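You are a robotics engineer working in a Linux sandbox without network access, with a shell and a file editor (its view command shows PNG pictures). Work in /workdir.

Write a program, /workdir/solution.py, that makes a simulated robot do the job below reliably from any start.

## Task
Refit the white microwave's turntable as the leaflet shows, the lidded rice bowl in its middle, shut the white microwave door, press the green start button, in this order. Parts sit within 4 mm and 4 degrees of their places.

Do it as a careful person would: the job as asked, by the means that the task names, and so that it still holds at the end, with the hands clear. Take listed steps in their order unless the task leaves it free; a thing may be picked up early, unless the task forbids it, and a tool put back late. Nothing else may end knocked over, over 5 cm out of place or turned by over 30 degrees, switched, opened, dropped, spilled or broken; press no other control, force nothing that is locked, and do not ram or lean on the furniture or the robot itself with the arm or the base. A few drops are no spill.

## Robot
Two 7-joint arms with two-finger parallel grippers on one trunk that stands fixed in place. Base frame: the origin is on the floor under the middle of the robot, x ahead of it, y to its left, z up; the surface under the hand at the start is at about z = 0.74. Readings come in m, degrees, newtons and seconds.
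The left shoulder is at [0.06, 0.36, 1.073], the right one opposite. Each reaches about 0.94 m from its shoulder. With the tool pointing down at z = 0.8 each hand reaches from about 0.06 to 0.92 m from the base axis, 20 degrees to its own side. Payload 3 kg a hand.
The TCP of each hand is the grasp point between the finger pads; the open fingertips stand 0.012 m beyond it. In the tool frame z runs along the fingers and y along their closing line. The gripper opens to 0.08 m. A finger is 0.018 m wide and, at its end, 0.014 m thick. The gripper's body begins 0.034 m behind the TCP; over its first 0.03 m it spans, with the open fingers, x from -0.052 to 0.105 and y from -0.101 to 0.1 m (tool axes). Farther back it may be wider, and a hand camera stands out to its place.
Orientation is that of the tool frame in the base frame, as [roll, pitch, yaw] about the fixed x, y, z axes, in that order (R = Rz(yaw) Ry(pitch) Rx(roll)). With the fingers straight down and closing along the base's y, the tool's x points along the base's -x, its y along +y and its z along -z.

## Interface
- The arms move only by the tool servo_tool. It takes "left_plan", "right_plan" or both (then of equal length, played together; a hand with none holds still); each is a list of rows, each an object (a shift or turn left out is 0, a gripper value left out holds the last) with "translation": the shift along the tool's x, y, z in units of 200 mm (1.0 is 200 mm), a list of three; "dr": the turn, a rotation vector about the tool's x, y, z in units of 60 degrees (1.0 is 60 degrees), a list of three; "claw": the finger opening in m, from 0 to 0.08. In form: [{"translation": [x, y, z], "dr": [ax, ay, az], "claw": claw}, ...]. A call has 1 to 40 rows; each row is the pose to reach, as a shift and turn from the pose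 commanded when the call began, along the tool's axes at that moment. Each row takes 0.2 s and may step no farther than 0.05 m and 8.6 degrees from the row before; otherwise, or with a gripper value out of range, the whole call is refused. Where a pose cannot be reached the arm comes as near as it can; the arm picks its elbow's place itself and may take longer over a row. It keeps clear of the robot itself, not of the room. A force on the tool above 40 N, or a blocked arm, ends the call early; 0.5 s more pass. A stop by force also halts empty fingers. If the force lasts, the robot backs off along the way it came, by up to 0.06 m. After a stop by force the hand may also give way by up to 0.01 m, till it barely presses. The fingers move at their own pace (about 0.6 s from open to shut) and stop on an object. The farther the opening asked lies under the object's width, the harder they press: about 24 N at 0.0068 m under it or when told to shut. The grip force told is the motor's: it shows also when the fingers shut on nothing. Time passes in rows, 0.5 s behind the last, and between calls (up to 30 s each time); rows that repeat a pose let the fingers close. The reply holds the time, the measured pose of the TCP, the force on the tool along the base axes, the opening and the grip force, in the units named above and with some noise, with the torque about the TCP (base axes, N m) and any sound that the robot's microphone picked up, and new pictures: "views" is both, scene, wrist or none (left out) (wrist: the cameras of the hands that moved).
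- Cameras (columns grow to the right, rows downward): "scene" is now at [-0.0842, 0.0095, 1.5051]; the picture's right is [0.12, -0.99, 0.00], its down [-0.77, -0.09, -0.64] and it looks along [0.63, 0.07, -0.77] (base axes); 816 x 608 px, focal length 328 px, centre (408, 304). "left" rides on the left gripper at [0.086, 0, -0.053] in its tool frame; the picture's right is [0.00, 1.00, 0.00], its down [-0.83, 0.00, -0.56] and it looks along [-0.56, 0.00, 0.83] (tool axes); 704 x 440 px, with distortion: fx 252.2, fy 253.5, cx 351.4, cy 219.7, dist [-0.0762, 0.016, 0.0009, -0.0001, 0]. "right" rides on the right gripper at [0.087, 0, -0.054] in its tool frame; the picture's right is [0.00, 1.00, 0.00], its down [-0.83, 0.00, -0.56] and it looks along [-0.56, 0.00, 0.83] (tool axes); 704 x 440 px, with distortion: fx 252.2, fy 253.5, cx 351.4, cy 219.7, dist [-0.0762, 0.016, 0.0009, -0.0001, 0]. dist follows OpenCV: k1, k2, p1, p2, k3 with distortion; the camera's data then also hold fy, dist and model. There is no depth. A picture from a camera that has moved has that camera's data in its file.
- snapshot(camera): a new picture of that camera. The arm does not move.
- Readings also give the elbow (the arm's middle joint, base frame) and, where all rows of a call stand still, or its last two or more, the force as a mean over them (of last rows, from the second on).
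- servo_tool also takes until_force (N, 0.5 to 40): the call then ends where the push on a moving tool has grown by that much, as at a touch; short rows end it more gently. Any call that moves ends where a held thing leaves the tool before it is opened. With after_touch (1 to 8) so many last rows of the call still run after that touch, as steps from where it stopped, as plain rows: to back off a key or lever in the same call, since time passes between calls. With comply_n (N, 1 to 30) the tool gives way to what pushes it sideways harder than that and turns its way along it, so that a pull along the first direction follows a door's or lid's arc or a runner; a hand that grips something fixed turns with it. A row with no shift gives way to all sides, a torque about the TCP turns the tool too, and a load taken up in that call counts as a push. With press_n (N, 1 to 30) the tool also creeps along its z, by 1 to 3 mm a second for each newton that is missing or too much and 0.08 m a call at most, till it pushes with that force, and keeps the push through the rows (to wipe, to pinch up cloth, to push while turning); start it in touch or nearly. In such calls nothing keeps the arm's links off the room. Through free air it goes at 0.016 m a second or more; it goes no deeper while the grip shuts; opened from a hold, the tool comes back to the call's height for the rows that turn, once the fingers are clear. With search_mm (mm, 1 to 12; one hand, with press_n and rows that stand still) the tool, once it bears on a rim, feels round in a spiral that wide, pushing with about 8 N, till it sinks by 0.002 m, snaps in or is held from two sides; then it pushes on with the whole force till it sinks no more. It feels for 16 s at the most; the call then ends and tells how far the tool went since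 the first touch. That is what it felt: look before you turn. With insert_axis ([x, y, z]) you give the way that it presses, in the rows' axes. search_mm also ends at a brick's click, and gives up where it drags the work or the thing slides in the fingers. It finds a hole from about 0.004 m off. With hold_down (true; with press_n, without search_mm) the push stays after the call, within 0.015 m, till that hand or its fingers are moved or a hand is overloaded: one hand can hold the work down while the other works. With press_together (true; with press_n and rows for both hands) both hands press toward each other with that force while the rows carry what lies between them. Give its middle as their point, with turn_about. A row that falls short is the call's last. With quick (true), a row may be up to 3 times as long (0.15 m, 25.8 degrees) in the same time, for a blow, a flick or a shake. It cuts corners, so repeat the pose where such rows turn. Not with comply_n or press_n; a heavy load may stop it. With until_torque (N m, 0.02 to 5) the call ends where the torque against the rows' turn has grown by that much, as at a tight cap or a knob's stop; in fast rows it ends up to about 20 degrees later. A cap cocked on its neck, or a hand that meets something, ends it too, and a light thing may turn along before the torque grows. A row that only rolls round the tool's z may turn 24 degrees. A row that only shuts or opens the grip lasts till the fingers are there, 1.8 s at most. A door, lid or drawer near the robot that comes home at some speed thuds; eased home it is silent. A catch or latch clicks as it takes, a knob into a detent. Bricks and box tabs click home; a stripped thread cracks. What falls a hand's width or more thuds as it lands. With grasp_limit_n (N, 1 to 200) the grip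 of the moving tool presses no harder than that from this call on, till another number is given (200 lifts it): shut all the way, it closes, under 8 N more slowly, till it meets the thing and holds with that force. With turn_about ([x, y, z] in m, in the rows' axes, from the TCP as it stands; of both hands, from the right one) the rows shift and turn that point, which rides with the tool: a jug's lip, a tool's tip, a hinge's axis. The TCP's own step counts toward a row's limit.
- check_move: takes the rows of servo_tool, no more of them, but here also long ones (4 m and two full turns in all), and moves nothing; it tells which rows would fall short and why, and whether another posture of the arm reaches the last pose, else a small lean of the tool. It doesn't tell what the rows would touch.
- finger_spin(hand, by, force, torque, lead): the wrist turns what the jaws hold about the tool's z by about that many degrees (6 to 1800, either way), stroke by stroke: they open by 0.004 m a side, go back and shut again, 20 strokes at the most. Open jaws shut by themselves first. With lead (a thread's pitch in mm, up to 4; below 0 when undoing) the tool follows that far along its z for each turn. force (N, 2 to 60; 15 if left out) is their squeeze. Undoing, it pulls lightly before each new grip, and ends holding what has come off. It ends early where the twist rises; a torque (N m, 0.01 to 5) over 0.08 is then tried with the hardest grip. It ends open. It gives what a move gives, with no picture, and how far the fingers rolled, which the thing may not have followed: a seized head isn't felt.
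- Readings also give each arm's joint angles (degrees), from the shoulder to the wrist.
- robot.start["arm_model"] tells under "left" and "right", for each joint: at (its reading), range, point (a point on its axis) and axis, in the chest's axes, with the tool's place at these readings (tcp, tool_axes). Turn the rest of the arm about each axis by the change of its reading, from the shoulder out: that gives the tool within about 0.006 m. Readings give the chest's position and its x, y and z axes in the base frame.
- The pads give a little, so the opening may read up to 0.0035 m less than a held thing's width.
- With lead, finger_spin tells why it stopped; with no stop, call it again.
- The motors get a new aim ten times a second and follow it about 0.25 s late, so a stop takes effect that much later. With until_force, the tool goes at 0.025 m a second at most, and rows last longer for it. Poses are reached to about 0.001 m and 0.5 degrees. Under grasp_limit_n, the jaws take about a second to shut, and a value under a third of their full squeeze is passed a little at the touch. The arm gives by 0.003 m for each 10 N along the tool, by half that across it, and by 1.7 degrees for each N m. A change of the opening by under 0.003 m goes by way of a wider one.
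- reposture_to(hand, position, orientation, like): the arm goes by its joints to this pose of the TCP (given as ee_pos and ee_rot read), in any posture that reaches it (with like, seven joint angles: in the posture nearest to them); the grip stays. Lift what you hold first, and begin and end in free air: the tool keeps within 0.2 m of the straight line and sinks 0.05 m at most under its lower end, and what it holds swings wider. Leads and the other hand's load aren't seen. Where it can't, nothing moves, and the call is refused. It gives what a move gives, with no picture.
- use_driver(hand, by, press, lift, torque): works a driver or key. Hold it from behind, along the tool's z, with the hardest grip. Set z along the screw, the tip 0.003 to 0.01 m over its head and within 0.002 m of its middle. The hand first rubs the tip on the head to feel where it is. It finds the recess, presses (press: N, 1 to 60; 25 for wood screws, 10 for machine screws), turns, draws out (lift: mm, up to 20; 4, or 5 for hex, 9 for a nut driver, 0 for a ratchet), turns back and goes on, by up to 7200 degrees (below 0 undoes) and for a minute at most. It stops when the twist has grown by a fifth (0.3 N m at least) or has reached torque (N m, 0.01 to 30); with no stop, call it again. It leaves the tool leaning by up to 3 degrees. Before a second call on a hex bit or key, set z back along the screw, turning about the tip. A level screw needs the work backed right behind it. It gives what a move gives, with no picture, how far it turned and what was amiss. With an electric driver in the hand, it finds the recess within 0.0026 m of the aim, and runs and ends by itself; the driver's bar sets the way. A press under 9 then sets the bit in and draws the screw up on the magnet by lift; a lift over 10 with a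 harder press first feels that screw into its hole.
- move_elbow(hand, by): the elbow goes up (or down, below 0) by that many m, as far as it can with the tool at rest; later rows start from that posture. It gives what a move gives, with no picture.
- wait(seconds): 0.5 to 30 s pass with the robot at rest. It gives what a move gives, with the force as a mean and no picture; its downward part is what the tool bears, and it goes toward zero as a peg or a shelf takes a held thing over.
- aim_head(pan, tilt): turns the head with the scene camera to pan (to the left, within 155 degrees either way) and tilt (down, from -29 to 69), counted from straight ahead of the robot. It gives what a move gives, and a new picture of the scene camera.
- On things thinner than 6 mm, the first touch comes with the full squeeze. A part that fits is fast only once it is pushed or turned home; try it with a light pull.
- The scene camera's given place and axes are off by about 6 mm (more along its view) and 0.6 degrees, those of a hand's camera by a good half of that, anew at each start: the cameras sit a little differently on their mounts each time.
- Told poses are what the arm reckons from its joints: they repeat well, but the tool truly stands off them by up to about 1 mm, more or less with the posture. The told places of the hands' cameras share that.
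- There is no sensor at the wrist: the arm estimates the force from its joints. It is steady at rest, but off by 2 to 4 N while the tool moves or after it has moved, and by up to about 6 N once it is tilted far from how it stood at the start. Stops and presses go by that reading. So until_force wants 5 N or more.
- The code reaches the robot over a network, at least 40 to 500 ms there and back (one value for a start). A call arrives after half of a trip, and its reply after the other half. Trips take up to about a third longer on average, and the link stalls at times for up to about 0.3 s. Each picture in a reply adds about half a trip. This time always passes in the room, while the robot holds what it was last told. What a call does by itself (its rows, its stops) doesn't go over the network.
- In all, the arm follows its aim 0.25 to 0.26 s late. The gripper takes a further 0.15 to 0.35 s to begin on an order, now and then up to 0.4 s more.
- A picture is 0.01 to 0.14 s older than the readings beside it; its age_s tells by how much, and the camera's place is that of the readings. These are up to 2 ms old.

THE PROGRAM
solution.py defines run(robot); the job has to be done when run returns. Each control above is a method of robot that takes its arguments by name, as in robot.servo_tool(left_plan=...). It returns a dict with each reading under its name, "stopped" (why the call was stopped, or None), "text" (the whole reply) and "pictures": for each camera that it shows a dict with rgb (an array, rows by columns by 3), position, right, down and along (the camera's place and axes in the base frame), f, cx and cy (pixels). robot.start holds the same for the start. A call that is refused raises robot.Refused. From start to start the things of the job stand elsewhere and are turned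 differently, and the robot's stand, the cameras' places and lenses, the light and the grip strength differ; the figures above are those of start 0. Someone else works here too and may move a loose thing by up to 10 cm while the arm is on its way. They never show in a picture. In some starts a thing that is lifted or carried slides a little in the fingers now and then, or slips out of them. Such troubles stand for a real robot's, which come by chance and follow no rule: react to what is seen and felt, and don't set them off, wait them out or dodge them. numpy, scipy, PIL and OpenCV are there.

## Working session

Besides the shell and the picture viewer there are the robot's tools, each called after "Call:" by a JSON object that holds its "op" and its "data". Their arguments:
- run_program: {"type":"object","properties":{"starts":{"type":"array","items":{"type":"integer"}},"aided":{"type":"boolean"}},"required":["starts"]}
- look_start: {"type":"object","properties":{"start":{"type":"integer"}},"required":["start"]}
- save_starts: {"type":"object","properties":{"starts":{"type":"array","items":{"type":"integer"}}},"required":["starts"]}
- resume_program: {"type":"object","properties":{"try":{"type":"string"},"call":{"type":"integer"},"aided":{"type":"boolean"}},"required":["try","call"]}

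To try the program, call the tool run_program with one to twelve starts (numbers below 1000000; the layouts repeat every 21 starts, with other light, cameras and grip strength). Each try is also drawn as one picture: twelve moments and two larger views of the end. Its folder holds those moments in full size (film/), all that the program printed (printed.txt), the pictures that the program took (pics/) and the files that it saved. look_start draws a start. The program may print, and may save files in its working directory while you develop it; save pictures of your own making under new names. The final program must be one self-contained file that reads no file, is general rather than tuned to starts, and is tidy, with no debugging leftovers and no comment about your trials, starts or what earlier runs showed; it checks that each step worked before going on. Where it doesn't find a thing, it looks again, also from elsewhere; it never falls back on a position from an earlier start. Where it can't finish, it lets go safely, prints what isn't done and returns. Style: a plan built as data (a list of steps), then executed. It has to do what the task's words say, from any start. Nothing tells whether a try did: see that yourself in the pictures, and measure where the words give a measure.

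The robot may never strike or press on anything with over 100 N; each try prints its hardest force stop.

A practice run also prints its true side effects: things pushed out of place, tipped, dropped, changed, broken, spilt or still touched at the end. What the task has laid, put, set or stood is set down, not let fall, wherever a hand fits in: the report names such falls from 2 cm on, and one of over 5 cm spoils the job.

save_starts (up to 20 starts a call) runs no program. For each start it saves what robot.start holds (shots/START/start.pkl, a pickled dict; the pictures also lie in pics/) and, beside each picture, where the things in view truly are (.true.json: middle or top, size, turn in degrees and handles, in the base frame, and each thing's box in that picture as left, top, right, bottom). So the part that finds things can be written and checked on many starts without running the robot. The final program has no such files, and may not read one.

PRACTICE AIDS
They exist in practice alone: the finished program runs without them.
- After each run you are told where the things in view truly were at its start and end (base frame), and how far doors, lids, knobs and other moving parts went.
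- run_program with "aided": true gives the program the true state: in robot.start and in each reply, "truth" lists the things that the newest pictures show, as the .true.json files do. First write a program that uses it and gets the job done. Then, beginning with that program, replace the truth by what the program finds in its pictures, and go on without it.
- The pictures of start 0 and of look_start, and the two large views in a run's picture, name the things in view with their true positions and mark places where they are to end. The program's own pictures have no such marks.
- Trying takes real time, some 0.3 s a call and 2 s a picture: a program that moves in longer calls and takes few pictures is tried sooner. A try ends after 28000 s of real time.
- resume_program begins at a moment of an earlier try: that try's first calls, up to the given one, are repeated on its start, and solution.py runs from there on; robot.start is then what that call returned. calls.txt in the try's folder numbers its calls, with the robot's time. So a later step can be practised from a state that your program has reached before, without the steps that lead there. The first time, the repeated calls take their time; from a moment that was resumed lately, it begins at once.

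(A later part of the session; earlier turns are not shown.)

```bash
cd /workdir/dev && cat g_parts.py
```

```text
# ---------------------------------------------------------------- handling the parts

class Transfer(Planner):
    """Takes a part up, carries it and sets it down."""

    arm = grip = None
    press = .002        # how far under its place the part is aimed
    slide = .01         # how far it may have slid in the fingers

    def run(self, trip):
        if trip.arm is None:
            raise Trouble(f"there is no free way to fetch the {self.part.name}")
        self.arm, self.grip = trip.arm, trip.grip
        try:
            self.fetch(trip)
            if self.may_swing:
                self.arm.go(*self.onward(self.held, trip.goal))
            self.carry(trip.goal)
            if inside(trip.goal):
                self.seat(trip.goal)
            else:
                self.check_load(self.watch(trip.goal))
                self.lower(trip.goal)
        except Trouble:
            self.cell.failures += [trip] * (not self.lost())
            self.back_out()
            raise
        self.release()

    def done(self):
        return self.cell.seated(self.part) and self.yaw_cost(self.place.yaw) < 9

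    def back_out(self):
        """Puts a part that is still held back by the way it came, and frees the fingers."""
        arm = self.arm
        if arm.load and self.lost():
            self.put_down()
        elif arm.load:
            arm.retrace()
            arm.load, self.cell.places[self.part] = None, self.place
        arm.grip(max(arm.opening, self.grip.opening))
        if np.linalg.norm(arm.pose.p - (self.place * self.grip.pose).p) < .05:
            arm.servo(dense([arm.pose, *self.approach(self.grip, self.place)[1::-1]], .008))

    def lost(self):
        return self.arm.opening < max(self.grip.width / 3, .001)

    @property
    def held(self):
        """The grip as it has turned out, but for the part's tilt."""
        part = self.arm.pose * self.arm.hold
        return Grip(level(part.p, part.yaw).inverse() * self.arm.pose, self.grip.width)

    def watch(self, target):
        """Takes a picture, and makes sure in it that nothing has been moved into the way to a place."""
        cell, view = self.cell, self.arm.look()
        for other in {RING, BOWL, LID}.intersection(cell.places).difference(self.harmless):
            seen, score = spot(view, other, cell.places[other].p, (.11, .11))
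            if score > .47 and .012 < np.linalg.norm(seen.p - cell.places[other].p) < .11:
                log('moved', other.name, seen.p, err(cell, other, seen))
                cell.places[other] = seen
                self.around = cell.obstacles(self.harmless)
                if not inside(target) and self.fetching(self.grip, target, DRAGS[:1])[0] == np.inf:
                    raise Trouble(f"the {other.name} has come into the way")
        return view

    def confirm(self, place):
        """Looks at the part from close by and gives its exact place; a grazing view counts for little."""
        view = self.watch(place)
        seen, score = refine(view, self.part, [place], .01, (.003, .003, 0, 0, 0, 2))
        log('confirm', seen.p - place.p, round(float(score), 2), err(self.cell, self.part, seen))
        if score < .6 * self.part.least_score:
            raise Trouble(f"the {self.part.name} is no longer where it was")
        sight = view.camera.p - place.apply(self.part.balls[:, :3].mean(0))
        return seen + (place.p - seen.p) * max(0, 1 - 2.5 * sight[2] ** 2 / (sight @ sight))

    def fetch(self, trip):
        arm = self.arm
        arm.other.park()
        arm.go(*self.legs(trip, self.place)[0], without=[self.part])
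        self.take(self.confirm(self.place), trip.drag)
        self.check_load(self.watch(trip.goal))

    def take(self, place, drag):
        arm, grip = self.arm, self.grip
        arm.grip(grip.opening)
        self.close_in(self.approach(grip, place)[1], 10)
        place = self.confirm(place)
        self.close_in(place * grip.pose, 6)
        arm.grip(0, 200 if grip.enters else 16)
        self.pick_up(arm.pose.inverse() * place)
        arm.move(*self.lift(self.held, place, drag), stride=.015)

    def close_in(self, pose, force):
        if self.arm.touch(pose, force, force / 2000) and np.linalg.norm(self.arm.pose.p - pose.p) > .004:
            raise Trouble(f"the hand met something on its way to the {self.part.name}")

    def carry(self, goal):
        self.arm.move(*self.descent(self.held, goal)[:-1], stride=.02, degrees=4)

    def pick_up(self, hold):
        if not -.005 < self.arm.opening - self.grip.width < .007:
            raise Trouble(f"the fingers missed the {self.part.name}")
        self.arm.load, self.arm.hold, self.arm.trail = self.part, hold, []
        del self.cell.places[self.part]

    def put_down(self):
        self.cell.places[self.part], self.arm.load = self.arm.pose * self.arm.hold, None

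    def slips(self, pose):
        """Poses that the held part may have turned to."""
        about = self.arm.pose
        return [pose.turned(about.R[:, 1], degrees, about.p) for degrees in (0, -4, 4, -8, 8, -13, 13)]

    def check_load(self, view):
        """Sees how the part sits in the fingers."""
        arm, part = self.arm, self.part
        seen, score = refine(view, part, self.slips(arm.pose * arm.hold), self.slide, (.002, .002, .002, 2, 2, 3))
        log('load', seen.p - (arm.pose * arm.hold).p, 'tilt', round(seen.tilt, 1), round(float(score), 2), err(self.cell, part, seen))
        if part is PLATE and inside(seen): log('    ring', (true_pose(self.cell, RING).p * 1e3).round(1)[:2], 'coupler', round(true_pose(self.cell, COUPLER).yaw), 'F', arm.read('wrist_force').round(1)) if TRUTH else 0
        if self.lost() or score < .18:
            raise Trouble(f"the {part.name} has slipped")
        arm.hold = arm.pose.inverse() * seen

    def bring(self, goal):
        """The tool pose that shifts the held part to a place and turns it to that place's yaw."""
        held = self.arm.pose * self.arm.hold
        return self.arm.pose.turned(UP, goal.yaw - held.yaw, held.p) + (goal.p - held.p)

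    def seat(self, goal):
        self.arm.move(self.bring(goal + UP * self.hover), stride=.02)
        view = self.arm.look()
        self.check_load(view)
        self.lower(goal + self.seat_shift(view))

    def seat_shift(self, view):
        """How far off its expected place a picture shows the seat."""
        return 0

    def lower(self, goal):
        """Lets the part down till it bears; returns how far above the goal it then is."""
        self.arm.move(self.bring(goal + UP * self.hover), stride=.015)
        self.arm.touch(self.bring(goal + UP * -self.press), stride=.0015)
        return (self.arm.pose * self.arm.hold).p[2] - goal.p[2]

    def release(self):
        arm, grip = self.arm, self.held
        arm.grip(grip.width + .006)
        self.put_down()
        arm.move(*self.approach(grip, self.cell.places[self.part])[1::-1], stride=.008)


def coupler_grips():
    """Across two lobe tips for the way in; steep ones, also on a lobe or in a notch, for tight spots."""
    for side in range(0, 360, 60):
        sign = 1 if side % 120 else -1
        tips, lobe, notch = sign * .0072 * heading(side), sign * -.017 * heading(side), sign * -.0046 * heading(side)
        for dip in (40, 44):
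            yield Grip(pinch(tips + UP * .002, side, dip), .0337)
        for skew in (0, -12, 12):
            yield Grip(pinch(tips + UP * .005, side + skew, 36), .0337, 3 + abs(skew) / 12, False)
        for (point, yaw, width), skew, (dip, roll), height in product(
                ((tips, side, .0337), (lobe, side, .0086), (notch, side + 90, .03)), (0, -12, 12),
                ((39, 0), (48, 0), (58, 0), (70, 0), (83, 0), (64, 180), (73, 180), (83, 180)), (.002, .005)):
            corner = point + UP * height - heading(yaw) * .008 * (dip - 45) / 45
            yield Grip(pinch(corner, yaw + skew, dip, roll), width, abs(skew) / 12 + 300 * height, False)


class CouplerTransfer(Transfer):
    part, grips, fair_cost = COUPLER, list(coupler_grips()), 8

    def yaw_cost(self, yaw):
        """The lobes are to lie between the plate's studs, and the plate comes in a little turned."""
        return (wrap(yaw - self.cell.places[PLATE].yaw - 25, 120) / 10) ** 2 + abs(yaw) / 400

    def seat(self, goal):
        arm = self.arm
        arm.move(goal * self.held.pose + (-.038, 0, .017))
        view = arm.look()
        self.check_load(view)
        goal = goal + spot_shaft(view)
        log('goal', goal.p)
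        self.cell.sounds.clear()
        height = self.lower(goal)
        log('height', height, self.cell.heard("snap"))
        if not self.cell.heard("snap"):
            arm.servo([arm.pose] * 8, press_n=10, insert_axis=(-arm.pose.R[2]).tolist(),
                      **({"search_mm": 4} if height > .004 else {}))


def ring_grips():
    for at, side, dip in product(range(0, 360, 10), (-90, 90), (42, 50)):
        if abs(wrap(at, 120)) > 15:
            yield Grip(pinch(.0835 * heading(at) + UP * .002, at + side, dip), .006, 2)


class RingTransfer(Transfer):
    part, grips, press, fair_cost = RING, list(ring_grips()), .0003, 16

    def yaw_cost(self, yaw):
        """One wheel is to stand at the back, where the plate comes down first."""
        return (wrap(yaw, 120) / 8) ** 2 + abs(yaw) / 400

    def seat_shift(self, view):
        """It goes by the coupler, and allows for the plate's pushing it toward the far wheel."""
        coupler, score = refine(view, COUPLER, [self.cell.places[COUPLER]], .005, (.003, .003, 0, 0, 0, 2))
        log('   ref', coupler.p, round(float(score), 2))
        far_wheel = heading(wrap((self.arm.pose * self.arm.hold).yaw, 120))
        return coupler.p * (1, 1, 0) * (score > .4) - far_wheel * (0, .004, 0)


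class PlateTransfer(Transfer):
    """The plate is taken by its rim, one finger over and one under it, and pivots in that grip."""

    part, hands, drags, carry_height, slide, may_swing = PLATE, ("right",), DRAGS[:1], .915, .003, False
    grips = [Grip(tool(heading(yaw) * -.1035 + UP * .004, yaw, -5, 90), .008) for yaw in range(-180, 180, 4)]

    # Stations of the hand: distance from the plate's axis, height over its underside, dip.
    COME = ((.135, .05, 30), (.12, .032, 30), (.085, .032, 30))
    RAISE = ((.085, .045, 20), (.085, .058, 10), (.085, .07, 0))
    LAY = ((.099, .0615, 0), (.102, .0527, 0), (.102, .049, 5), (.102, .0438, 11),
           (.102, .0342, 20), (.102, .0278, 26), (.1025, .0212, 31), (.103, .0105, 37))
    SLIP_UNDER = ((.16, .03, 35), (.135, .0168, 35), (.112, .0168, 35))
    SHORT = (-.0105, 0, 0)
    ROUND_PANEL = ((-.22, -.42), (-.29, -.36), (-.325, -.28), (-.33, -.17), (-.285, -.08), (-.22, -.03))

    @staticmethod
    def stations(grip, place, stations):
        yaw = (place * grip.pose).heading
        return [tool(place.p - heading(yaw) * out + UP * up, yaw, dip, 90) for out, up, dip in stations]

    def approach(self, grip, place):
        return self.stations(grip, place, self.SLIP_UNDER if inside(place) else self.COME)

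    def lift(self, grip, place, drag):
        if self.within:
            return self.stations(grip, place, self.LAY[-2:-4:-1])
        raised = self.stations(grip, place, self.RAISE)[-1]
        return [raised, raised + UP * (self.carry_height - raised.p[2])]

    def descent(self, grip, goal):
        """Round the panel, with the wrist kept between the two arms' bases, and into the cavity."""
        if self.within:
            return self.stations(grip, goal, self.LAY[-3:-2])
        way, between = [], self.cell.base.apply((.1, .05, 0))
        for x, y in self.ROUND_PANEL:
            yaw = bearing((x, y, 0) - between)
            way.append(tool((x, y, self.carry_height) - .1 * heading(yaw), yaw, 0, 90))
        over = self.stations(grip, goal + self.SHORT, self.LAY)[0]
        return [*way, over + (-.11, -.008, .05), over + UP * .008, over]

    def crowding(self, way, grip, loaded):
        return super().crowding(way, grip, loaded and not self.within)

    def seatings(self, grip):
        """The hand points straight in, and the studs are to come between the coupler's lobes."""
        yaw = -grip.pose.heading
        if abs(skew := wrap(yaw - self.cell.places[COUPLER].yaw, 120)) < 20:
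            yield (skew / 10) ** 2, level((0, 0, PLATE.seat), yaw)

    def done(self):
        """It is down over the coupler, where it has some play."""
        return (np.abs(self.place.p - self.cell.seat_of(PLATE)) < (.0065, .0065, .003)).all() and self.place.tilt < 3.5

    def slips(self, pose):
        about = self.arm.pose
        return [pose.turned(about.R[:, 0], pitch, about.p).turned(about.R[:, 2], roll, about.p)
                for pitch, roll in product(sorted(range(-14, 15, 2), key=abs), (0, -3, 3, -6, 6))]

    def take(self, place, drag):
        arm, grip = self.arm, self.grip
        _, near, under = self.approach(grip, place)
        arm.grip(.02 if self.within else .08)
        self.close_in(near, 10)
        self.close_in(under, 6)
        arm.grip(0, 16 if self.within else 200)
        self.pick_up(arm.pose.inverse() * (place + (.005, 0, 0)) if self.within else grip.pose.inverse())
        if self.within:
            return self.pivot(self.LAY[:-4:-1], 6)
        arm.move(*self.stations(grip, place, self.RAISE), stride=.005, degrees=2)
        arm.move(self.lift(grip, place, drag)[-1], stride=.01)

    def carry(self, goal):
        """The plate lands short, where it cannot squeeze the ring out, and stays tilted."""
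        if not self.within:
            super().carry(goal)
            self.arm.grip(0, 16)
            self.pivot(self.LAY[:1], 11)
            self.shift(goal + self.SHORT)
            self.pivot(self.LAY[:-2], 7)

    def shift(self, goal):
        """Slides the plate, which rests on its far side, to a place."""
        arm = self.arm
        arm.move(arm.pose + (goal.p - (arm.pose * arm.hold).p) * (1, 1, 0), stride=.002)

    def pivot(self, stations, tilt):
        """Takes the plate's near side from one station through others, to about this tilt."""
        arm, before = self.arm, self.arm.pose * self.arm.hold
        first, *rest = self.stations(self.grip, level(UP * PLATE.seat, arm.pose.heading - self.grip.pose.heading), stations)
        if rest:
            arm.move(*(pose + (arm.pose.p - first.p) * (1, 1, 0) for pose in rest), stride=.003, degrees=2)
        plate = arm.pose * tool(self.grip.pose.p, self.grip.pose.heading, arm.pose.dip - tilt, 90).inverse()
        arm.hold = arm.pose.inverse() * (plate + (before.p - plate.p) * (1, 1, 0))
        self.check_load(arm.look())

    def seat(self, goal):
        """The landing has pushed the ring to the back; the plate goes as far, and draws it forward as it is let down."""
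        arm = self.arm
        self.shift(goal + (.001, 0, 0))
        self.check_load(arm.look())
        self.pivot(self.LAY[-3:], 2)
        for aside in ((0, 0, 0), (3, 0, 0), (0, 3, 0), (0, -3, 0), (-3, 0, 0)):
            plate = arm.pose * arm.hold
            self.shift(goal + np.array(aside) / 1000)
            if plate.p[2] - .095 * plate.R[0, 2] < PLATE.seat + .003:
                break
            self.check_load(arm.look())
        self.check_load(arm.look()) if TRUTH else 0
        if self.within:
            swing = np.clip(-2500 * self.cell.places[RING].p[1], -12, 12)
            arm.move(arm.pose.turned(UP, swing, goal.p), stride=.003, degrees=2)
            self.check_load(arm.look()) if TRUTH else 0

    def release(self):
        """The upper finger lifts off, and the lower one is drawn out from under the rim."""
        arm = self.arm
        widths = np.array([.004, .008, .008])
        arm.servo([arm.pose + UP * .4 * width for width in widths], arm.opening + widths)
        self.put_down()
        arm.move(arm.pose + (-.035, 0, 0), arm.pose + (-.06, 0, .013), stride=.003)


def bowl_grips():
    """On the wall, from the side, leaning out as the wall does."""
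    for yaw, side in product(range(-90, 91, 15), (-1, 1)):
        point = .0565 * heading(yaw + 90 * side) + UP * .049
        yield Grip(tool(point, yaw, 32).turned(heading(yaw), -18 * side, point), .005)


class BowlTransfer(Transfer):
    part, grips, carry_height, hover, may_swing = BOWL, list(bowl_grips()), .819, .006, False

    def approach(self, grip, place):
        """Over the rim with a low wrist, then down."""
        grasp = place * grip.pose
        above = grasp.turned(grasp.R[:, 1], 14, grasp.p) + UP * .02
        return [above + -.04 * heading(grasp.heading), above, grasp]

    def descent(self, grip, goal):
        """It sinks as soon as it is past the plate's rim."""
        front, over = super().descent(grip, goal)
        if self.within or not inside(goal):
            return [front, over]
        return [front, front + (over.p[0] - front.p[0] - .06, 0, 0), over]

    def bring(self, goal):
        """The hand also makes up for the bowl's tilt."""
        return goal * self.arm.hold.inverse()

    def out_of_the_way(self):
        """The trip to where the bowl least hampers the fetching of the parts that go in before it."""
        earlier = [kind(self.cell, BOWL) for kind in (CouplerTransfer, RingTransfer, PlateTransfer)]
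        hands = np.concatenate([transfer.footprint() for transfer in earlier])
        return self.staged_trip([(3 * penalty((cdist([spot.p[:2]], hands[:, :2]) - hands[:, 3]).min() - .04, .08), spot)
                                 for spot in self.free_spots()])


KNOB = UP * .028


def knob_grip(yaw, dip):
    """On the lid's knob, with the camera hanging down."""
    return Grip(tool(KNOB, yaw, dip, 180) * Pose((-.005, 0, -.008)), .021)


class LidTransfer(Transfer):
    """The hand has to be steep at the counter and low in the cavity, so the knob pivots in the fingers on the way."""

    STEEP, LOW = 47, 22
    part, carry_height, hover = LID, .864, .011
    grips = [knob_grip(*angles) for angles in product(range(-90, 91, 15), (STEEP, LOW))]

    @staticmethod
    def on_bowl(place):
        return place.p[2] > LID.seat - .02

    def approach(self, grip, place):
        """In the cavity the camera has to hop over the plate's rim."""
        grasp = place * (self.lowered(grip) if self.on_bowl(place) else grip).pose
        steps = ((.04, .014), (.008, .009)) if inside(place) else ((.03, .06), (.012, .025))
        return [grasp + (UP * up - heading(grasp.heading) * back) for back, up in steps] + [grasp]

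    def fetching(self, grip, place, drags):
        return super().fetching(grip, place, drags) if self.on_bowl(place) == (grip.pose.dip < 30) else (np.inf, None)

    def lift(self, grip, place, drag):
        up, aside, high = super().lift(grip, place, drag)
        return [up, high] if self.within else [up, aside, aside + UP * .015, up + (-.27 - place.p[0], 0, .83 - place.p[2])]

    def lowered(self, grip):
        return grip if grip.pose.dip < 35 else knob_grip(grip.pose.heading, self.LOW)

    def seatings(self, grip):
        return super().seatings(self.lowered(grip))

    def levelling(self, grip, goal):
        """The way to the roof's lip, and the hand's swing while the lip holds the lid's far edge down."""
        if self.within:
            return [], []
        lid = level(heading((goal * grip.pose).heading) * -.046 + (FRONT, 0, CEILING - .0128), goal.yaw)
        under = lid * grip.pose
        lead = [under + (-.08, -.04, -.06), under + UP * -.01]
        return lead, [under.turned(under.R[:, 1], degrees, lid.apply(KNOB))
                      for degrees in np.linspace(0, self.LOW - grip.pose.dip, 4)]

    def passage(self, grip, goal):
        lead, swing = self.levelling(grip, goal)
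        return lead + swing

    def descent(self, grip, goal):
        over = goal * self.lowered(grip).pose + UP * self.hover
        return [over + (-.172, 0, .1), over + (-.13, 0, .01), over + (-.1, 0, 0)] * (not self.within) + [over, over]

    def carry(self, goal):
        arm = self.arm
        lead, swing = self.levelling(self.held, goal)
        if swing:
            arm.move(*lead, stride=.02, degrees=4)
            self.check_load(arm.look())
            _, swing = self.levelling(self.held, goal)
            arm.grip(0, 5)
            arm.move(*swing, stride=.003, degrees=1.5)
            arm.grip(0)
            arm.hold = swing[-1].inverse() * swing[0] * arm.hold
            arm.move(arm.pose + UP * -.03)
            self.check_load(arm.look())
        super().carry(goal)
```

```bash
cd /workdir/dev && cat h_job.py x_main.py z_dev.py
```

```text
# ---------------------------------------------------------------- the steps

def get_ready(cell, attempt):
    if attempt == 0:
        withdraw_hands(cell)
    for arm in cell.arms:
        calibrate_camera(arm)
    cell.stand_at(Pose((0, 0, 0)))
    find_microwave(cell)
    return True


def next_trip(cell, kind):
    """A part's best trip, or first one that takes the bowl out of its way; and the transfer that makes it."""
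    transfer = kind(cell)
    trip = transfer.choose()
    if trip.cost > 10 and kind.part.seat < BOWL.seat and kind(cell, BOWL).choose().cost + 4 < trip.cost:
        mover = BowlTransfer(cell)
        aside = mover.out_of_the_way()
        if aside.arm and np.linalg.norm(aside.goal.p - mover.place.p) > .02:
            return mover, aside
    return transfer, trip


def fit(kind):
    """The step that brings a part to its seat and looks whether it sits there."""
    part = kind.part

    def act(cell, attempt):
        find(cell, part)
        if kind(cell).done():
            return True
        transfer, trip = next_trip(cell, kind)
        transfer.run(trip)
        return inside(trip.goal) and inspect(cell, part) and kind(cell).done()

    return act


def roomiest(cell, ways):
    """Takes an arm, its fingers shut, to the beginning of the first way that it has room for."""
    for enough in (ROOMY, 0):
        for way, arm in product(ways, cell.arms[::-1]):
            if arm.plan(way, cell.obstacles())[0] > enough:
                arm.other.park()
                arm.grip(0)
                arm.go(*way)
                cell.sounds.clear()
                return arm, way
    raise Trouble("neither arm has room for the move")


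def centre_turntable(cell, attempt):
    """The fingertips tip the plate's near side down and slide it; toward the back the ring goes along."""
    if not inspect(cell, PLATE):
        raise Trouble("the glass turntable was not seen")
    ring, plate = cell.places[RING].p[:2], cell.places[PLATE].p[:2]
    if np.linalg.norm([ring, plate], axis=1).max() < min(.0026 + .0004 * attempt, .004):
        return True
    together = (ring + (min(ring[0], plate[0]), plate[1])) / 2
    off = np.append(together if together[0] < -.0012 else plate, 0)
    spot = pinch((-.095, 0, BOWL.seat), 0, 42)
    arm, (above, down) = roomiest(cell, [[spot + UP * .025, spot + UP * -.007]])
    shift = -off - .0008 * off / np.linalg.norm(off)
    log('nudge', shift)
    arm.move(spot + UP * .004, stride=.01)
    arm.move(down, down, down + shift, down + shift, spot + (shift + UP * .005), stride=.002)
    arm.move(above)
    return False


def shut_door(cell, attempt):
    """The fingertips push the door round by its outer face and ease it home."""
    homes = [tool((PANEL - .012, y, .995), 0, dip, 180) for y, dip in product((-.07, -.02), (78, 88))]
    arcs = [[home.turned(UP, -angle, HINGE) for angle in range(97, 3, -3)] for home in homes]
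    arm, way = roomiest(cell, [[arc[0] + UP * .07, *arc] for arc in arcs])
    arm.move(*way[1:], stride=.013)
    met = arm.touch(arm.pose + (.03, 0, 0), 15 + 5 * attempt, .002)
    home = met and abs(arm.pose.p[0] - homes[0].p[0]) < .005
    arm.move(arm.pose + (-.04, 0, .01))
    cell.door = SHUT_DOOR if home else OPEN_DOOR
    return home and (cell.heard("click") or attempt > 0)


def press_start(cell, attempt):
    presses = [tool(START_BUTTON, yaw, 12) * Pose((0, 0, -.012)) for yaw in (0, -10, 10)]
    arm, (before, press) = roomiest(cell, [[press + (-.08, 0, 0), press] for press in presses])
    span = (.01, .001)
    shift, score = search(arm.look(), BUTTON_OUTLINE, Pose((0, 0, 0)), grid(y=span, z=span), (0, .002, .002, 0, 0, 0),
                          "green")
    log('button', shift.p, score)
    if score < .3:
        raise Trouble("the green button was not seen")
    arm.move(press + shift.p + (-.012, 0, 0))
    arm.touch(press + shift.p + (.008, 0, 0), 8 + 3 * attempt, .001)
    arm.move(before)
    return cell.heard("click")


@dataclass
class Step:
    title: str
    act: Callable       # does the step, or a part of it, and tells whether it is then done
    attempts: int


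PLAN = [
    Step("find the microwave", get_ready, 2),
    Step("put the drive coupler on the shaft", fit(CouplerTransfer), 8),
    Step("lay the roller ring in its track", fit(RingTransfer), 7),
    Step("set the glass turntable on the coupler", fit(PlateTransfer), 6),
    Step("centre the turntable and its ring", centre_turntable, 8),
    Step("stand the rice bowl in its middle", fit(BowlTransfer), 6),
    Step("put the lid on the bowl", fit(LidTransfer), 6),
    Step("shut the door", shut_door, 3),
    Step("press the green start button", press_start, 3),
]


def carry_out(cell, step):
    cell.failures.clear()
    for attempt in range(step.attempts):
        try:
            if step.act(cell, attempt):
                return True
        except Trouble as trouble:
            print(f"{step.title}: {trouble}")
    return False


def run(robot):
    cell = Cell(robot)
    for number, step in enumerate(PLAN):
        if not carry_out(cell, step):
            for arm in cell.arms[:2 * number]:
                with suppress(Trouble):
                    arm.park()
            print("Not done:", "; ".join(step.title for step in PLAN[number:]))
            return
    print("Done.")
def run(robot):
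    cell=make_cell(robot); t0=time.time(); first=pickle.loads(base64.b64decode(STATE)).get('step',FIRST) if STATE else 0
    for n,step in list(enumerate(PLAN))[first:LAST]:
        log('==',step.title)
        if not carry_out(cell,step): print('NOT DONE',step.title); return
        save_state(cell,str(n),n+1)
    print('DONE real %.0f s cpu %.0f'%(time.time()-t0,time.process_time()))
FIRST=0; LAST=99
_choose=Planner.choose
def choose(self):
    t0=time.process_time(); T=_choose(self)
    if T.arm is None: log('trip NONE',self.place.p.round(3),round(self.place.yaw),'tilt %.0f'%self.place.tilt); return T
    G=self.place*T.grip.pose
    log('trip',T.arm.name,'h%.0f d%.0f'%(G.heading,G.dip),'w',T.grip.width,'drag',T.drag[:2],'to',T.goal.p.round(3),round(T.goal.yaw),'cost %.1f'%T.cost,'%.0fs'%(time.process_time()-t0)); return T
Planner.choose=choose


import pickle, time, traceback, base64, sys
np.set_printoptions(precision=4, suppress=True, linewidth=200)
META = []; TRUTH = {}; NCALL = [0]; VERBOSE = [True]
_call, _look = Cell.call, Arm.look
LOG = open('log.txt', 'w', buffering=1); _print = print
def log(*a): _print(*a, file=LOG)
def print(*a): log(*a); _print(*a)
def call(self, control, **kw):
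    NCALL[0] += 1
    try:
        rep = _call(self, control, **kw)
    except Trouble as t:
        log('  #%d REFUSED' % NCALL[0], t); raise
    for t in rep.get('truth') or []: TRUTH[t['name']] = dict(t, call=NCALL[0])
    h = kw.get('hand') or ('left' if 'left_plan' in kw else 'right' if 'right_plan' in kw else None)
    if h:
        a = getattr(self, h); P = a.pose; z = P.R[:, 2]
        extra = {k: v for k, v in rep.items() if not k.startswith(('left', 'right', 'chest', 'head', 'stopped in', 'stops so')) and k not in ('t', 'text', 'pictures', 'truth', 'taken') and v}
        log('  #%d %s %s t%.0f' % (NCALL[0], h[0], control[:4], rep['t']), P.p, 'h%.0f d%.0f' % (np.degrees(np.arctan2(z[1], z[0])), P.dip),
              'F', a.read('wrist_force').round(1), 'o%.4f g%.0f' % (a.opening, a.read('grip_force')), 'q', a.posture.round().astype(int).tolist(),
              ('off %.0f' % np.abs(a.posture - kw['like']).max()) if 'like' in kw else '', extra or '')
    return rep
def look(self):
    v = _look(self); c = self.cell
    META.append(dict(call=NCALL[0], hand=self.name, camera=(v.camera.p, v.camera.R), base=(c.base.p, c.base.R), tool=(self.pose.p, self.pose.R), opening=self.opening,
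                     by=[sys._getframe(k).f_code.co_name for k in (1, 2)], load=self.load and self.load.name, hold=self.load and (self.hold.p, self.hold.R),
                     truth={k: t for k, t in TRUTH.items() if t['call'] == NCALL[0]}))
    pickle.dump(META, open('meta.pkl', 'wb'))
    return v
Cell.call, Arm.look = call, look
NAMES = {COUPLER: ('drive coupler', .006), RING: ('roller ring', .007), PLATE: ('small glass turntable', .004), BOWL: ('bowl of lemon rice', .0275), LID: ('splatter lid', .018)}
def true_pose(cell, part):
    n, h = NAMES[part]; t = TRUTH[n]; yaw = t['yaw'] + 90
    off = {COUPLER: .004, RING: .0052}.get(part, 0)
    return cell.base * level(np.array(t['centre']) - UP * h - off * heading(yaw), yaw)
def save_state(cell, tag, step=0):
    pr = lambda P: P and (P.p, P.R)
    st = dict(step=step, call=NCALL[0], readings={k: v for k, v in cell.readings.items() if k not in ('pictures', 'text', 'truth')}, base=pr(cell.base), truth=TRUTH,
              places={p.name: pr(P) for p, P in cell.places.items()}, arms=[(pr(a.mount_error), a.load and a.load.name, pr(a.hold)) for a in cell.arms])
    pickle.dump(st, open('state_%s.pkl' % tag, 'wb')); log('STATE', tag, 'call', NCALL[0], 't', cell.readings['t'], frame_err(cell) if tag == '0' else '')
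def make_cell(robot):
    for t in robot.start.get('truth') or []: TRUTH[t['name']] = dict(t, call=0)
    if not STATE: return Cell(robot)
    st = pickle.loads(base64.b64decode(STATE)); TRUTH.update(st['truth']); NCALL[0] = st['call']
    class R: start = st['readings']
    cell = Cell(R); cell.robot = robot; cell.stand_at(Pose(*st['base'])); by = {p.name: p for p in PARTS}
    cell.places = {by[n]: Pose(*P) for n, P in st['places'].items()}
    for a, (m, l, h) in zip(cell.arms, st['arms']): a.mount_error, a.load, a.hold = Pose(*m), by.get(l), h and Pose(*h)
    return cell
def err(cell, part, P):
    t = TRUTH.get(NAMES[part][0])
    if not t: return ''
    T = true_pose(cell, part)
    h = UP * NAMES[part][1]
    return 'ERR %s %.0f true %s yaw %.0f tilt %s%s' % (((P.apply(h) - T.apply(h)) * 1e3).round(1), wrap(P.yaw - T.yaw, 120), T.p.round(3), T.yaw, t['tilt'], '' if t['call'] == NCALL[0] else ' (old)')
def frame_err(cell):
    return TRUTH and ((cell.base.apply(np.array(TRUTH['white microwave door']['pivot']) * (1, 1, 0) + (.161, -.168, 0)) * 1e3).round(1), round(cell.base.yaw, 2))
def begin(robot):
    cell = make_cell(robot)
    if not STATE:
        withdraw_hands(cell)
        for a in cell.arms: calibrate_camera(a)
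        find_microwave(cell)
        log('frame', frame_err(cell))
        save_state(cell, 'begin')
    return cell
def show(cell,a,tag,parts=None):
    v=a.look()
    for p in parts or (PLATE,):
        t=TRUTH[NAMES[p][0]]; c=cell.base.apply(t['centre']); d=turn(UP,-a.pose.heading)@(c-a.pose.p)
        if t['call']==NCALL[0]: log(tag,p.name[-5:],c.round(4),'yaw',t['yaw']+90,'tilt',t['tilt'],t['foot_top_z'],'rel',(d*1e3).round(1),'o %.4f'%a.opening,'F',a.read('wrist_force').round(1),'T',a.read('wrist_torque').round(2))
    return v
def pin(cell): cell.stand_at(Pose(-(np.array(TRUTH['white microwave door']['pivot'])*(1,1,0)+(.161,-.168,0))))
```

```bash
cd /workdir/dev && cat a_geom.py d_cell.py
```

```text
from collections.abc import Callable
from contextlib import suppress
from dataclasses import dataclass
from itertools import product

import cv2
import numpy as np
from scipy.spatial.distance import cdist
from scipy.spatial.transform import Rotation

UP = np.array([0.0, 0.0, 1.0])


# ---------------------------------------------------------------- poses

def turn(axis, degrees):
    """Rotation matrix about an axis."""
    axis = np.asarray(axis, float)
    return Rotation.from_rotvec(axis / np.linalg.norm(axis) * np.radians(degrees)).as_matrix()


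def heading(degrees):
    """Level unit vector."""
    a = np.radians(degrees)
    return np.stack([np.cos(a), np.sin(a), 0 * a], -1)


def bearing(vector):
    return np.degrees(np.arctan2(vector[1], vector[0]))


def wrap(degrees, period=360.0):
    return (degrees + period / 2) % period - period / 2


class Pose:
    """A rigid placement: position p and axes R (columns)."""

    def __init__(self, p, R=np.eye(3)):
        self.p, self.R = np.array(p, float), np.array(R, float)

    @staticmethod
    def from_axes(p, axes):
        return Pose(p, Rotation.from_matrix(np.transpose(axes)).as_matrix())

    def __mul__(self, other):
        return Pose(self.p + self.R @ other.p, self.R @ other.R)

    def __add__(self, shift):
        return Pose(self.p + shift, self.R)

    def inverse(self):
        return Pose(-self.R.T @ self.p, self.R.T)

    def apply(self, points):
        return np.asarray(points, float) @ self.R.T + self.p

    def turned(self, axis, degrees, about):
        R = turn(axis, degrees)
        return Pose(about + R @ (self.p - about), R @ self.R)

    def rotvec_to(self, other):
        return Rotation.from_matrix(self.R.T @ other.R).as_rotvec()

    def steps_to(self, other, stride, degrees):
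        """Evenly spaced poses on the straight way to another pose, that one included."""
        w = self.rotvec_to(other)
        n = int(np.ceil(max(np.linalg.norm(other.p - self.p) / stride,
                            np.degrees(np.linalg.norm(w)) / degrees, 1)))
        return [Pose(self.p + (other.p - self.p) * k / n,
                     self.R @ Rotation.from_rotvec(w * k / n).as_matrix()) for k in range(1, n + 1)]

    @property
    def yaw(self):
        return np.degrees(np.arctan2(self.R[1, 0] - self.R[0, 1], self.R[0, 0] + self.R[1, 1]))

    @property
    def heading(self):
        return bearing(self.R[:, 2])

    @property
    def dip(self):
        return self.tilt - 90

    @property
    def tilt(self):
        return np.degrees(np.arccos(np.clip(self.R[2, 2], -1, 1)))


def level(p, yaw=0.0):
    return Pose(p, turn(UP, yaw))


def tool(p, yaw, dip, roll=0.0):
    """Tool pose that points along a heading, dip degrees under level; at roll 0 the camera is on top."""
    ahead, d = heading(yaw), np.radians(dip)
    z = ahead * np.cos(d) - UP * np.sin(d)
    x = ahead * np.sin(d) + UP * np.cos(d)
    return Pose(p, np.c_[x, np.cross(z, x), z] @ turn(UP, roll))


# ---------------------------------------------------------------- the arm's shape and reach

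def ball_grid(xs, ys, zs, radius):
    return [(x, y, z, radius) for x, y, z in product(xs, ys, zs)]


HAND_BALLS = np.array(
    ball_grid((-.01, .01), np.linspace(-.09, .09, 7), (-.048,), .012)           # palm
    + ball_grid((0,), np.linspace(-.079, .079, 7), (-.066, -.092), .025)        # body
    + ball_grid((0,), (-.07, .07), (-.12,), .024)                               # plug and guiding grip
    + ball_grid((0,), (0,), (-.125, -.15, -.175), .046)                         # wrist
    + ball_grid((0,), (0,), (-.2, -.225, -.245), .049)
    + ball_grid((-.047,), (-.008, .008), (-.05,), .007)                         # block on the back
    + ball_grid((-.04,), (0,), (-.066, -.088), .017)
    + ball_grid((-.036,), (-.028, .028), (-.054, -.08), .011)
    + ball_grid((-.028,), (-.05, .05), (-.052, -.08), .011)
    + ball_grid((.103,), (-.008, .008), (-.067,), .008)                         # camera and bracket
    + ball_grid((.093,), (-.008, .008), (-.053,), .008)
    + [(.092, 0, -.066, .018), (.06, 0, -.08, .013), (0, 0, -.08, .034)])


def finger_balls(opening):
    sides = np.array([-1, 1])
    return np.array(ball_grid((0,), sides * (opening / 2 + .006), (.003,), .009)
                    + ball_grid((0,), sides * (opening / 2 + .015), (-.022,), .012))


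def placed(balls, pose):
    return np.c_[pose.apply(balls[:, :3]), balls[:, 3]]


def carried(balls, p, R):
    """Balls (x, y, z, radius) of a body, at many of its placements."""
    centres = p[:, None] + balls[:, :3] @ R.transpose(0, 2, 1)
    return np.concatenate([centres, np.broadcast_to(balls[:, 3:], (len(p), len(balls), 1))], 2)


class Chain:
    """Kinematics of one arm, for many postures at once (joint angles in degrees)."""

    def __init__(self, model, chest, inward):
        self.zero = np.array(model["at"])
        self.low, self.high = np.array(model["range"]).T
        self.points = chest.apply(model["point"])
        axes = np.array(model["axis"]) @ chest.R.T
        self.axes = axes / np.linalg.norm(axes, axis=1)[:, None]
        self.skews = [np.cross(np.eye(3), a) for a in self.axes]
        self.tcp = chest * Pose.from_axes(model["tcp"], model["tool_axes"])
        self.inward = inward

    def frames(self, Q):
        """Tool positions, tool axes, joint points and joint axes."""
        angles = np.radians(Q - self.zero)[:, :, None, None]
        R, t = np.tile(np.eye(3), (len(Q), 1, 1)), np.zeros((len(Q), 3))
        points, axes = [], []
        for i, K in enumerate(self.skews):
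            points.append(R @ self.points[i] + t)
            axes.append(R @ self.axes[i])
            R = R @ (np.eye(3) + np.sin(angles[:, i]) * K + (1 - np.cos(angles[:, i])) * (K @ K))
            t = points[-1] - R @ self.points[i]
        return R @ self.tcp.p + t, R @ self.tcp.R, np.stack(points, 1), np.stack(axes, 1)

    def pose(self, q):
        p, R, _, _ = self.frames(np.array([q], float))
        return Pose(p[0], R[0])

    def approach(self, Q, goal, rounds):
        """Least-motion steps toward a pose, as the arm itself takes them; gives postures and misses."""
        for _ in range(rounds):
            p, R, points, axes = self.frames(Q)
            error = np.c_[goal.p - p, Rotation.from_matrix(goal.R @ R.transpose(0, 2, 1)).as_rotvec()]
            Jt = np.concatenate([np.cross(axes, p[:, None] - points), axes], 2)
            step = (Jt @ np.linalg.solve(Jt.transpose(0, 2, 1) @ Jt + 1e-5 * np.eye(6), error[..., None]))[..., 0]
            Q = Q + np.degrees(step / np.maximum(1, np.abs(step).max(1) / 0.4)[:, None])
        return Q, np.linalg.norm(error, axis=1)

    def slack(self, Q):
        """Degrees left to the nearest joint limit."""
        return np.minimum(Q - self.low, self.high - Q).min(-1)

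    def postures(self, goal, count=120):
        """A spread of elbow-up postures that reach a pose."""
        seeds = np.random.default_rng(0).uniform([-60, -20, -100, 50, -160, -25, -200],
                                                 [120, 90, 100, 150, 160, 70, 110], (count, 7))
        Q, miss = self.approach(seeds, goal, 25)
        Q[:, 6] = wrap(Q[:, 6] + 45) - 45
        Q = Q[(miss < 1e-3) & (self.slack(Q) > 1.5) & (np.abs(Q[:, 2]) < 125)]
        return Q[np.unique(np.round(Q / 10), axis=0, return_index=True)[1]]

    def links(self, Q):
        """Balls that cover the arm from the upper arm to the wrist."""
        _, _, points, axes = self.frames(Q)
        elbow, wrist, fore = points[:, 3], points[:, 5], axes[:, 4] * self.inward
        across, side = axes[:, 3], axes[:, 5] * self.inward
        balls = [(elbow + across * s, .065) for s in (-.05, .05)]
        balls += [((points[:, 1] + 3 * points[:, 2]) / 4, .07)]
        balls += [(wrist - fore * back + side * out, radius) for back, out, radius in (
            (.33, 0, .06), (.27, 0, .06), (.22, 0, .06), (.18, .04, .055), (.13, .075, .038),
            (.09, .085, .036), (.05, .085, .04), (0, .08, .05), (0, .04, .052), (0, -.01, .054))]
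        return np.stack([np.c_[centres, np.full(len(Q), radius)] for centres, radius in balls], 1)


# ---------------------------------------------------------------- moving the robot

PARKED = np.array([0.0, -50, 0, 125, 0, 105, 90])
ROOMY = .012


class Trouble(Exception):
    """A step did not work out."""


class Obstacles:
    """Boxes, upright posts (x, y, top, radius) and balls to keep clear of."""

    def __init__(self, boxes, posts, balls):
        self.boxes, self.posts, self.balls = np.float32(boxes), posts, balls

    def gap(self, balls):
        """Least clearance of each set of balls."""
        centres = np.float32(balls[..., :3]).reshape(-1, 3)
        x, y, z = (np.maximum(self.boxes[:, 0, i, None] - c, c - self.boxes[:, 1, i, None])
                   for i, c in enumerate(centres.T))
        gaps = [outside(x, y, z),
                outside(cdist(self.posts[:, :2], centres[:, :2]) - self.posts[:, 3:],
                        centres[:, 2] - self.posts[:, 2:3]),
                cdist(self.balls[:, :3], centres) - self.balls[:, 3:]]
        return (np.concatenate(gaps).min(0).reshape(balls.shape[:-1]) - balls[..., 3]).min(-1)

    def gap_along(self, balls, poses):
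        """Least clearance of a body over some placements."""
        return self.gap(carried(balls, np.array([k.p for k in poses]), np.array([k.R for k in poses]))).min()


def outside(*excesses):
    """Signed distance to a solid, from how far a point lies beyond it along each of its axes."""
    return np.sqrt(sum(np.maximum(e, 0) ** 2 for e in excesses)) + np.minimum(np.max(excesses, 0), 0)


def dense(way, stride=.02, degrees=6):
    return [way[0]] + [pose for a, b in zip(way, way[1:]) for pose in a.steps_to(b, stride, degrees)]


class Cell:
    """The robot, and what it knows of the room."""

    def __init__(self, robot):
        self.robot = robot
        self.readings = dict(robot.start)
        self.places = {}
        self.sounds = []
        self.failures = []      # trips of the present step that were stopped on the way
        self.door = OPEN_DOOR
        self.left, self.right = self.arms = Arm(self, "left"), Arm(self, "right")
        self.stand_at(Pose((0, 0, 0)))

    def stand_at(self, base):
        """Sets where the robot's base is in the room's frame."""
        self.base = base
        chest = base * Pose.from_axes(self.readings["chest position"], self.readings["chest axes"])
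        for arm, inward in zip(self.arms, (-1, 1)):
            arm.chain = Chain(self.readings["arm_model"][arm.name], chest, inward)
        self.posts = np.array([(*(arm.chain.points[1] + UP * .06), .1) for arm in self.arms]
                              + [(*base.apply((-.14, 0, 1.6)), .03), (*base.apply((-2, 0, .74)), 2.19)])

    def call(self, control, **arguments):
        try:
            reply = getattr(self.robot, control)(**arguments)
        except self.robot.Refused as refusal:
            raise Trouble(f"{control} was refused: {refusal}") from None
        self.readings.update(reply)
        self.sounds.append(reply.get("heard") or "")
        return reply

    def heard(self, sound):
        return any(sound in noise for noise in self.sounds)

    def seat_of(self, part):
        """Where a part belongs; the bowl and the lid follow what they stand on."""
        support, share = {BOWL: (PLATE, .5), LID: (BOWL, 1)}.get(part, (None, 0))
        return np.append(self.places[support].p[:2] * share if support else (0, 0), part.seat)

    def seated(self, part):
        place = self.places[part]
        return np.linalg.norm(place.p - self.seat_of(part)) < .0036 and place.tilt < 3.5

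    def obstacles(self, without=(), balls=np.empty((0, 4))):
        parts = [placed(part.balls, place) for part, place in self.places.items() if part not in without]
        return Obstacles(np.concatenate([FURNITURE, self.door]), self.posts, np.concatenate([balls, *parts]))


class Arm:
    JOINT_WEIGHTS = np.array([1, 1, .8, .8, .5, .4, .25])

    def __init__(self, cell, name):
        self.cell, self.name = cell, name
        self.chain = None
        self.mount_error = Pose((0, 0, 0))
        self.load = None        # the part in the fingers
        self.hold = None        # and its pose in the tool frame
        self.trail = []         # the tool's ways, and the postures left, since it took the part up

    def read(self, key):
        return np.array(self.cell.readings[f"{self.name}_{key}"], float)

    @property
    def pose(self):
        R = Rotation.from_euler("xyz", self.read("ee_rot"), degrees=True).as_matrix()
        return self.cell.base * Pose(self.read("ee_pos"), R)

    @property
    def posture(self):
        return self.read("joint angles")

    @property
    def opening(self):
        return float(self.read("opening"))

    @property
    def other(self):
        return self.cell.left if self is self.cell.right else self.cell.right

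    def look(self):
        picture = self.cell.call("snapshot", camera=self.name)["pictures"][self.name]
        told = Pose.from_axes(picture["position"], [picture[axis] for axis in ("right", "down", "along")])
        fingers = placed(finger_balls(self.opening + .01) + (0, 0, 0, .002), self.pose)
        return View(picture, self.pose * self.mount_error * self.pose.inverse() * self.cell.base * told,
                    self.cell.obstacles(PARTS, fingers))

    # -- moves of the tool

    def servo(self, poses, claws=None, **options):
        """Plays one row per pose; gives the reason for a stop, if any."""
        origin = self.pose
        for first in range(0, len(poses), 40):
            rows = [{"translation": (origin.inverse().apply(pose.p) / .2).tolist(),
                     "dr": (np.degrees(origin.rotvec_to(pose)) / 60).tolist()} for pose in poses[first:first + 40]]
            if claws is not None:
                for row, claw in zip(rows, np.broadcast_to(claws, len(poses))[first:]):
                    row["claw"] = float(np.clip(claw, 0, .08))
            stopped = self.cell.call("servo_tool", **{f"{self.name}_plan": rows}, **options)["stopped"]
            if stopped:
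                return stopped
            origin = poses[first + len(rows) - 1]
        return None

    def move(self, *goals, stride=.03, degrees=7, claw=None, **options):
        """Goes through free air on straight lines."""
        way = dense([self.pose, *goals], stride, degrees)
        stopped = self.servo(way[1:] + way[-1:], claw, **options)
        self.trail.append(way[:np.argmin([np.linalg.norm(pose.p - self.pose.p) for pose in way]) + 1])
        if stopped or np.linalg.norm(self.pose.p - goals[-1].p) > .012:
            raise Trouble(f"the {self.name} arm did not get through: {stopped or 'out of reach'}")

    def touch(self, goal, force=6, stride=.003):
        """Creeps toward a pose; tells whether it met something."""
        return bool(self.servo(self.pose.steps_to(goal, stride, 2), until_force=force))

    def grip(self, opening, force=200):
        self.servo([self.pose] * 3, opening, grasp_limit_n=force)

    def retrace(self):
        """Goes back to where it took its load up."""
        for stretch in self.trail[::-1]:
            if isinstance(stretch, list):
                self.servo(dense([self.pose, *stretch[::-1]], .03, 7))
            else:
                self.travel(stretch)

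    # -- planning

    def obstacles(self, without=()):
        other = self.other
        return self.cell.obstacles((*without, self.load), other.balls(other.posture[None])[0])

    def hand_balls(self):
        """Balls that cover the hand and its load, in the tool frame."""
        load = [placed(self.load.balls, self.hold)] if self.load else []
        return np.concatenate([HAND_BALLS, finger_balls(self.opening), *load])

    def balls(self, Q):
        return np.concatenate([self.chain.links(Q), carried(self.hand_balls(), *self.chain.frames(Q)[:2])], 1)

    def follow(self, Q, way, obstacles):
        """Runs postures along a way; gives those that get through and the least room each had."""
        room = np.full(len(Q), np.inf)
        for pose in dense(way):
            if len(Q):
                Q, miss = self.chain.approach(Q, pose, 2)
                room = np.min([room, obstacles.gap(self.chain.links(Q)), .0013 * (self.chain.slack(Q) + 1)], 0)
                alive = (room > 0) & (miss < .03)
                Q, room = Q[alive], room[alive]
        return Q, room

    def plan(self, way, obstacles):
        """The least room that the arm has on a way, and the posture to begin it in."""
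        Q, room = self.follow(self.chain.postures(way[-1]), way[::-1], obstacles)
        if not len(Q):
            return 0.0, None
        best = np.argmax(np.minimum(room, .025) - 2e-5 * np.abs(Q - self.posture) @ self.JOINT_WEIGHTS)
        return room[best], Q[best]

    def route(self, goal, stride):
        """Postures that lead to another one, clear of the room (two random trees, then shortcuts)."""
        obstacles, ends = self.obstacles(), np.array([self.posture, goal])
        end_gaps = obstacles.gap(self.balls(ends)) - .003

        def length(change):
            return np.linalg.norm(change * self.JOINT_WEIGHTS, axis=-1)

        def advance(a, b):
            Q = np.linspace(a, b, int(length(a - b) / 2.5) + 2)
            needed = np.minimum(.03, (end_gaps + .0006 * length(Q[:, None] - ends)).min(1))
            free = obstacles.gap(self.balls(Q)) > needed
            return (b, True) if free.all() else (Q[max(np.argmin(free) - 1, 0)], False)

        random = np.random.default_rng(stride)
        trees = [[[ends[0]]], [[ends[1]]]]
        joined = advance(*ends)[1]
        for k in range(500):
            if joined:
                break
            aim = ends[0] + (ends[1] - ends[0]) * random.random() + (0, -20, 0, 0, 0, 15, 0)
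            aim = np.clip(aim + random.normal(size=7) * min(15 + k / 5, 50), self.chain.low + 4, self.chain.high - 4)
            for tree in (trees[k % 2], trees[1 - k % 2]):
                branch = min(tree, key=lambda branch: length(branch[-1] - aim))
                aim, joined = advance(branch[-1], aim)
                tree.append(branch + [aim])
        if not joined:
            raise Trouble(f"the {self.name} arm found no free way")
        way = trees[0][-1] + trees[1][-1][::-1]
        way = way[:1] + [q for a, b in zip(way, way[1:]) for q in np.linspace(a, b, 5)[1:]]
        stops, i = [], 0
        while i < len(way) - 1:
            k = next(k for k in range(len(way) - 1, i, -1) if k == i + 1 or advance(way[i], way[k])[1])
            stops += list(np.linspace(way[i], way[k], int(length(way[i] - way[k]) / stride) + 2)[1:])
            i = k
        return stops

    def travel(self, goal):
        """Goes by the joints to a posture."""
        self.trail.append(self.posture)
        for stride in (55, 35, 70, 22, 45, 28):
            for q in self.route(goal, stride):
                pose = self.cell.base.inverse() * self.chain.pose(q)
                angles = Rotation.from_matrix(pose.R).as_euler("xyz", degrees=True)
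                try:
                    reply = self.cell.call("reposture_to", hand=self.name, position=pose.p.tolist(),
                                           orientation=angles.tolist(), like=q.tolist())
                except Trouble:
                    break
                if reply["stopped"]:
                    raise Trouble(f"the {self.name} arm did not get through: {reply['stopped']}")
                if np.abs(self.posture - q).max() > 20:
                    break
            else:
                return
        raise Trouble(f"the {self.name} arm could not take up its posture")

    def openings_near(self, pose):
        """Poses in open air that the hand reaches from a pose on a straight line, the best first."""
        shifts = np.array(list(product(np.arange(0, -.3, -.04), (0, -.04, .04), (0, .02, .05, .09, .14))))
        p = (pose.p + np.linspace(0, 1, 9)[:, None, None] * shifts).reshape(-1, 3)
        gaps = self.obstacles().gap(carried(self.hand_balls(), p, pose.R[None])).reshape(9, -1)
        merit = np.minimum(gaps[-1], .04) - .05 * np.linalg.norm(shifts, axis=1)
        free = gaps.min(0) > min(gaps[0, 0] - .001, .008)
        return [pose + shift for shift in shifts[free][np.argsort(-merit[free])][:25:5]]

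    def way_out(self):
        exits = (pose for pose in self.openings_near(self.pose) if self.glides([pose], [], self.obstacles(), 0))
        return next(exits, self.pose)

    def go(self, *way, without=()):
        """Goes to the first pose of a way, in a posture in which the arm can follow the rest."""
        obstacles = self.obstacles(without)
        if self.glides(way[:1], way[1:], obstacles, ROOMY):
            return self.move(way[0])
        room, posture, entry = 0, None, None
        for pose in (*self.openings_near(way[0]), way[0]):
            if room < ROOMY and (planned := self.plan([pose, *way], obstacles))[0] > room:
                (room, posture), entry = planned, pose
        if posture is None:
            raise Trouble(f"the {self.name} arm has no room for its move")
        enough = min(.7 * room, ROOMY)
        if self.glides(way[:1], way[1:], obstacles, enough):
            return self.move(way[0])
        leave = self.way_out()
        if self.glides([leave, entry, way[0]], way[1:], obstacles, enough):
            return self.move(leave, entry, way[0])
        self.move(leave)
        self.travel(posture)
        self.move(way[0])

    def glides(self, lead, rest, obstacles, enough):
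        """Whether straight moves through some poses are free, and leave the arm enough room for the rest."""
        here, hand, around = self.pose, self.hand_balls(), self.obstacles()
        needed = min(around.gap_along(hand, [here, lead[-1]]) - .002, .015)
        if around.gap_along(hand, dense([here, *lead])) < needed:
            return False
        Q, _ = self.follow(self.posture[None], dense([here, *lead])[1:], around)
        return (self.follow(Q, [lead[-1], *rest], obstacles)[1] > enough).any()

    def park(self):
        if np.abs(self.posture - PARKED).max() > 8:
            self.move(self.way_out())
            self.travel(PARKED)
```

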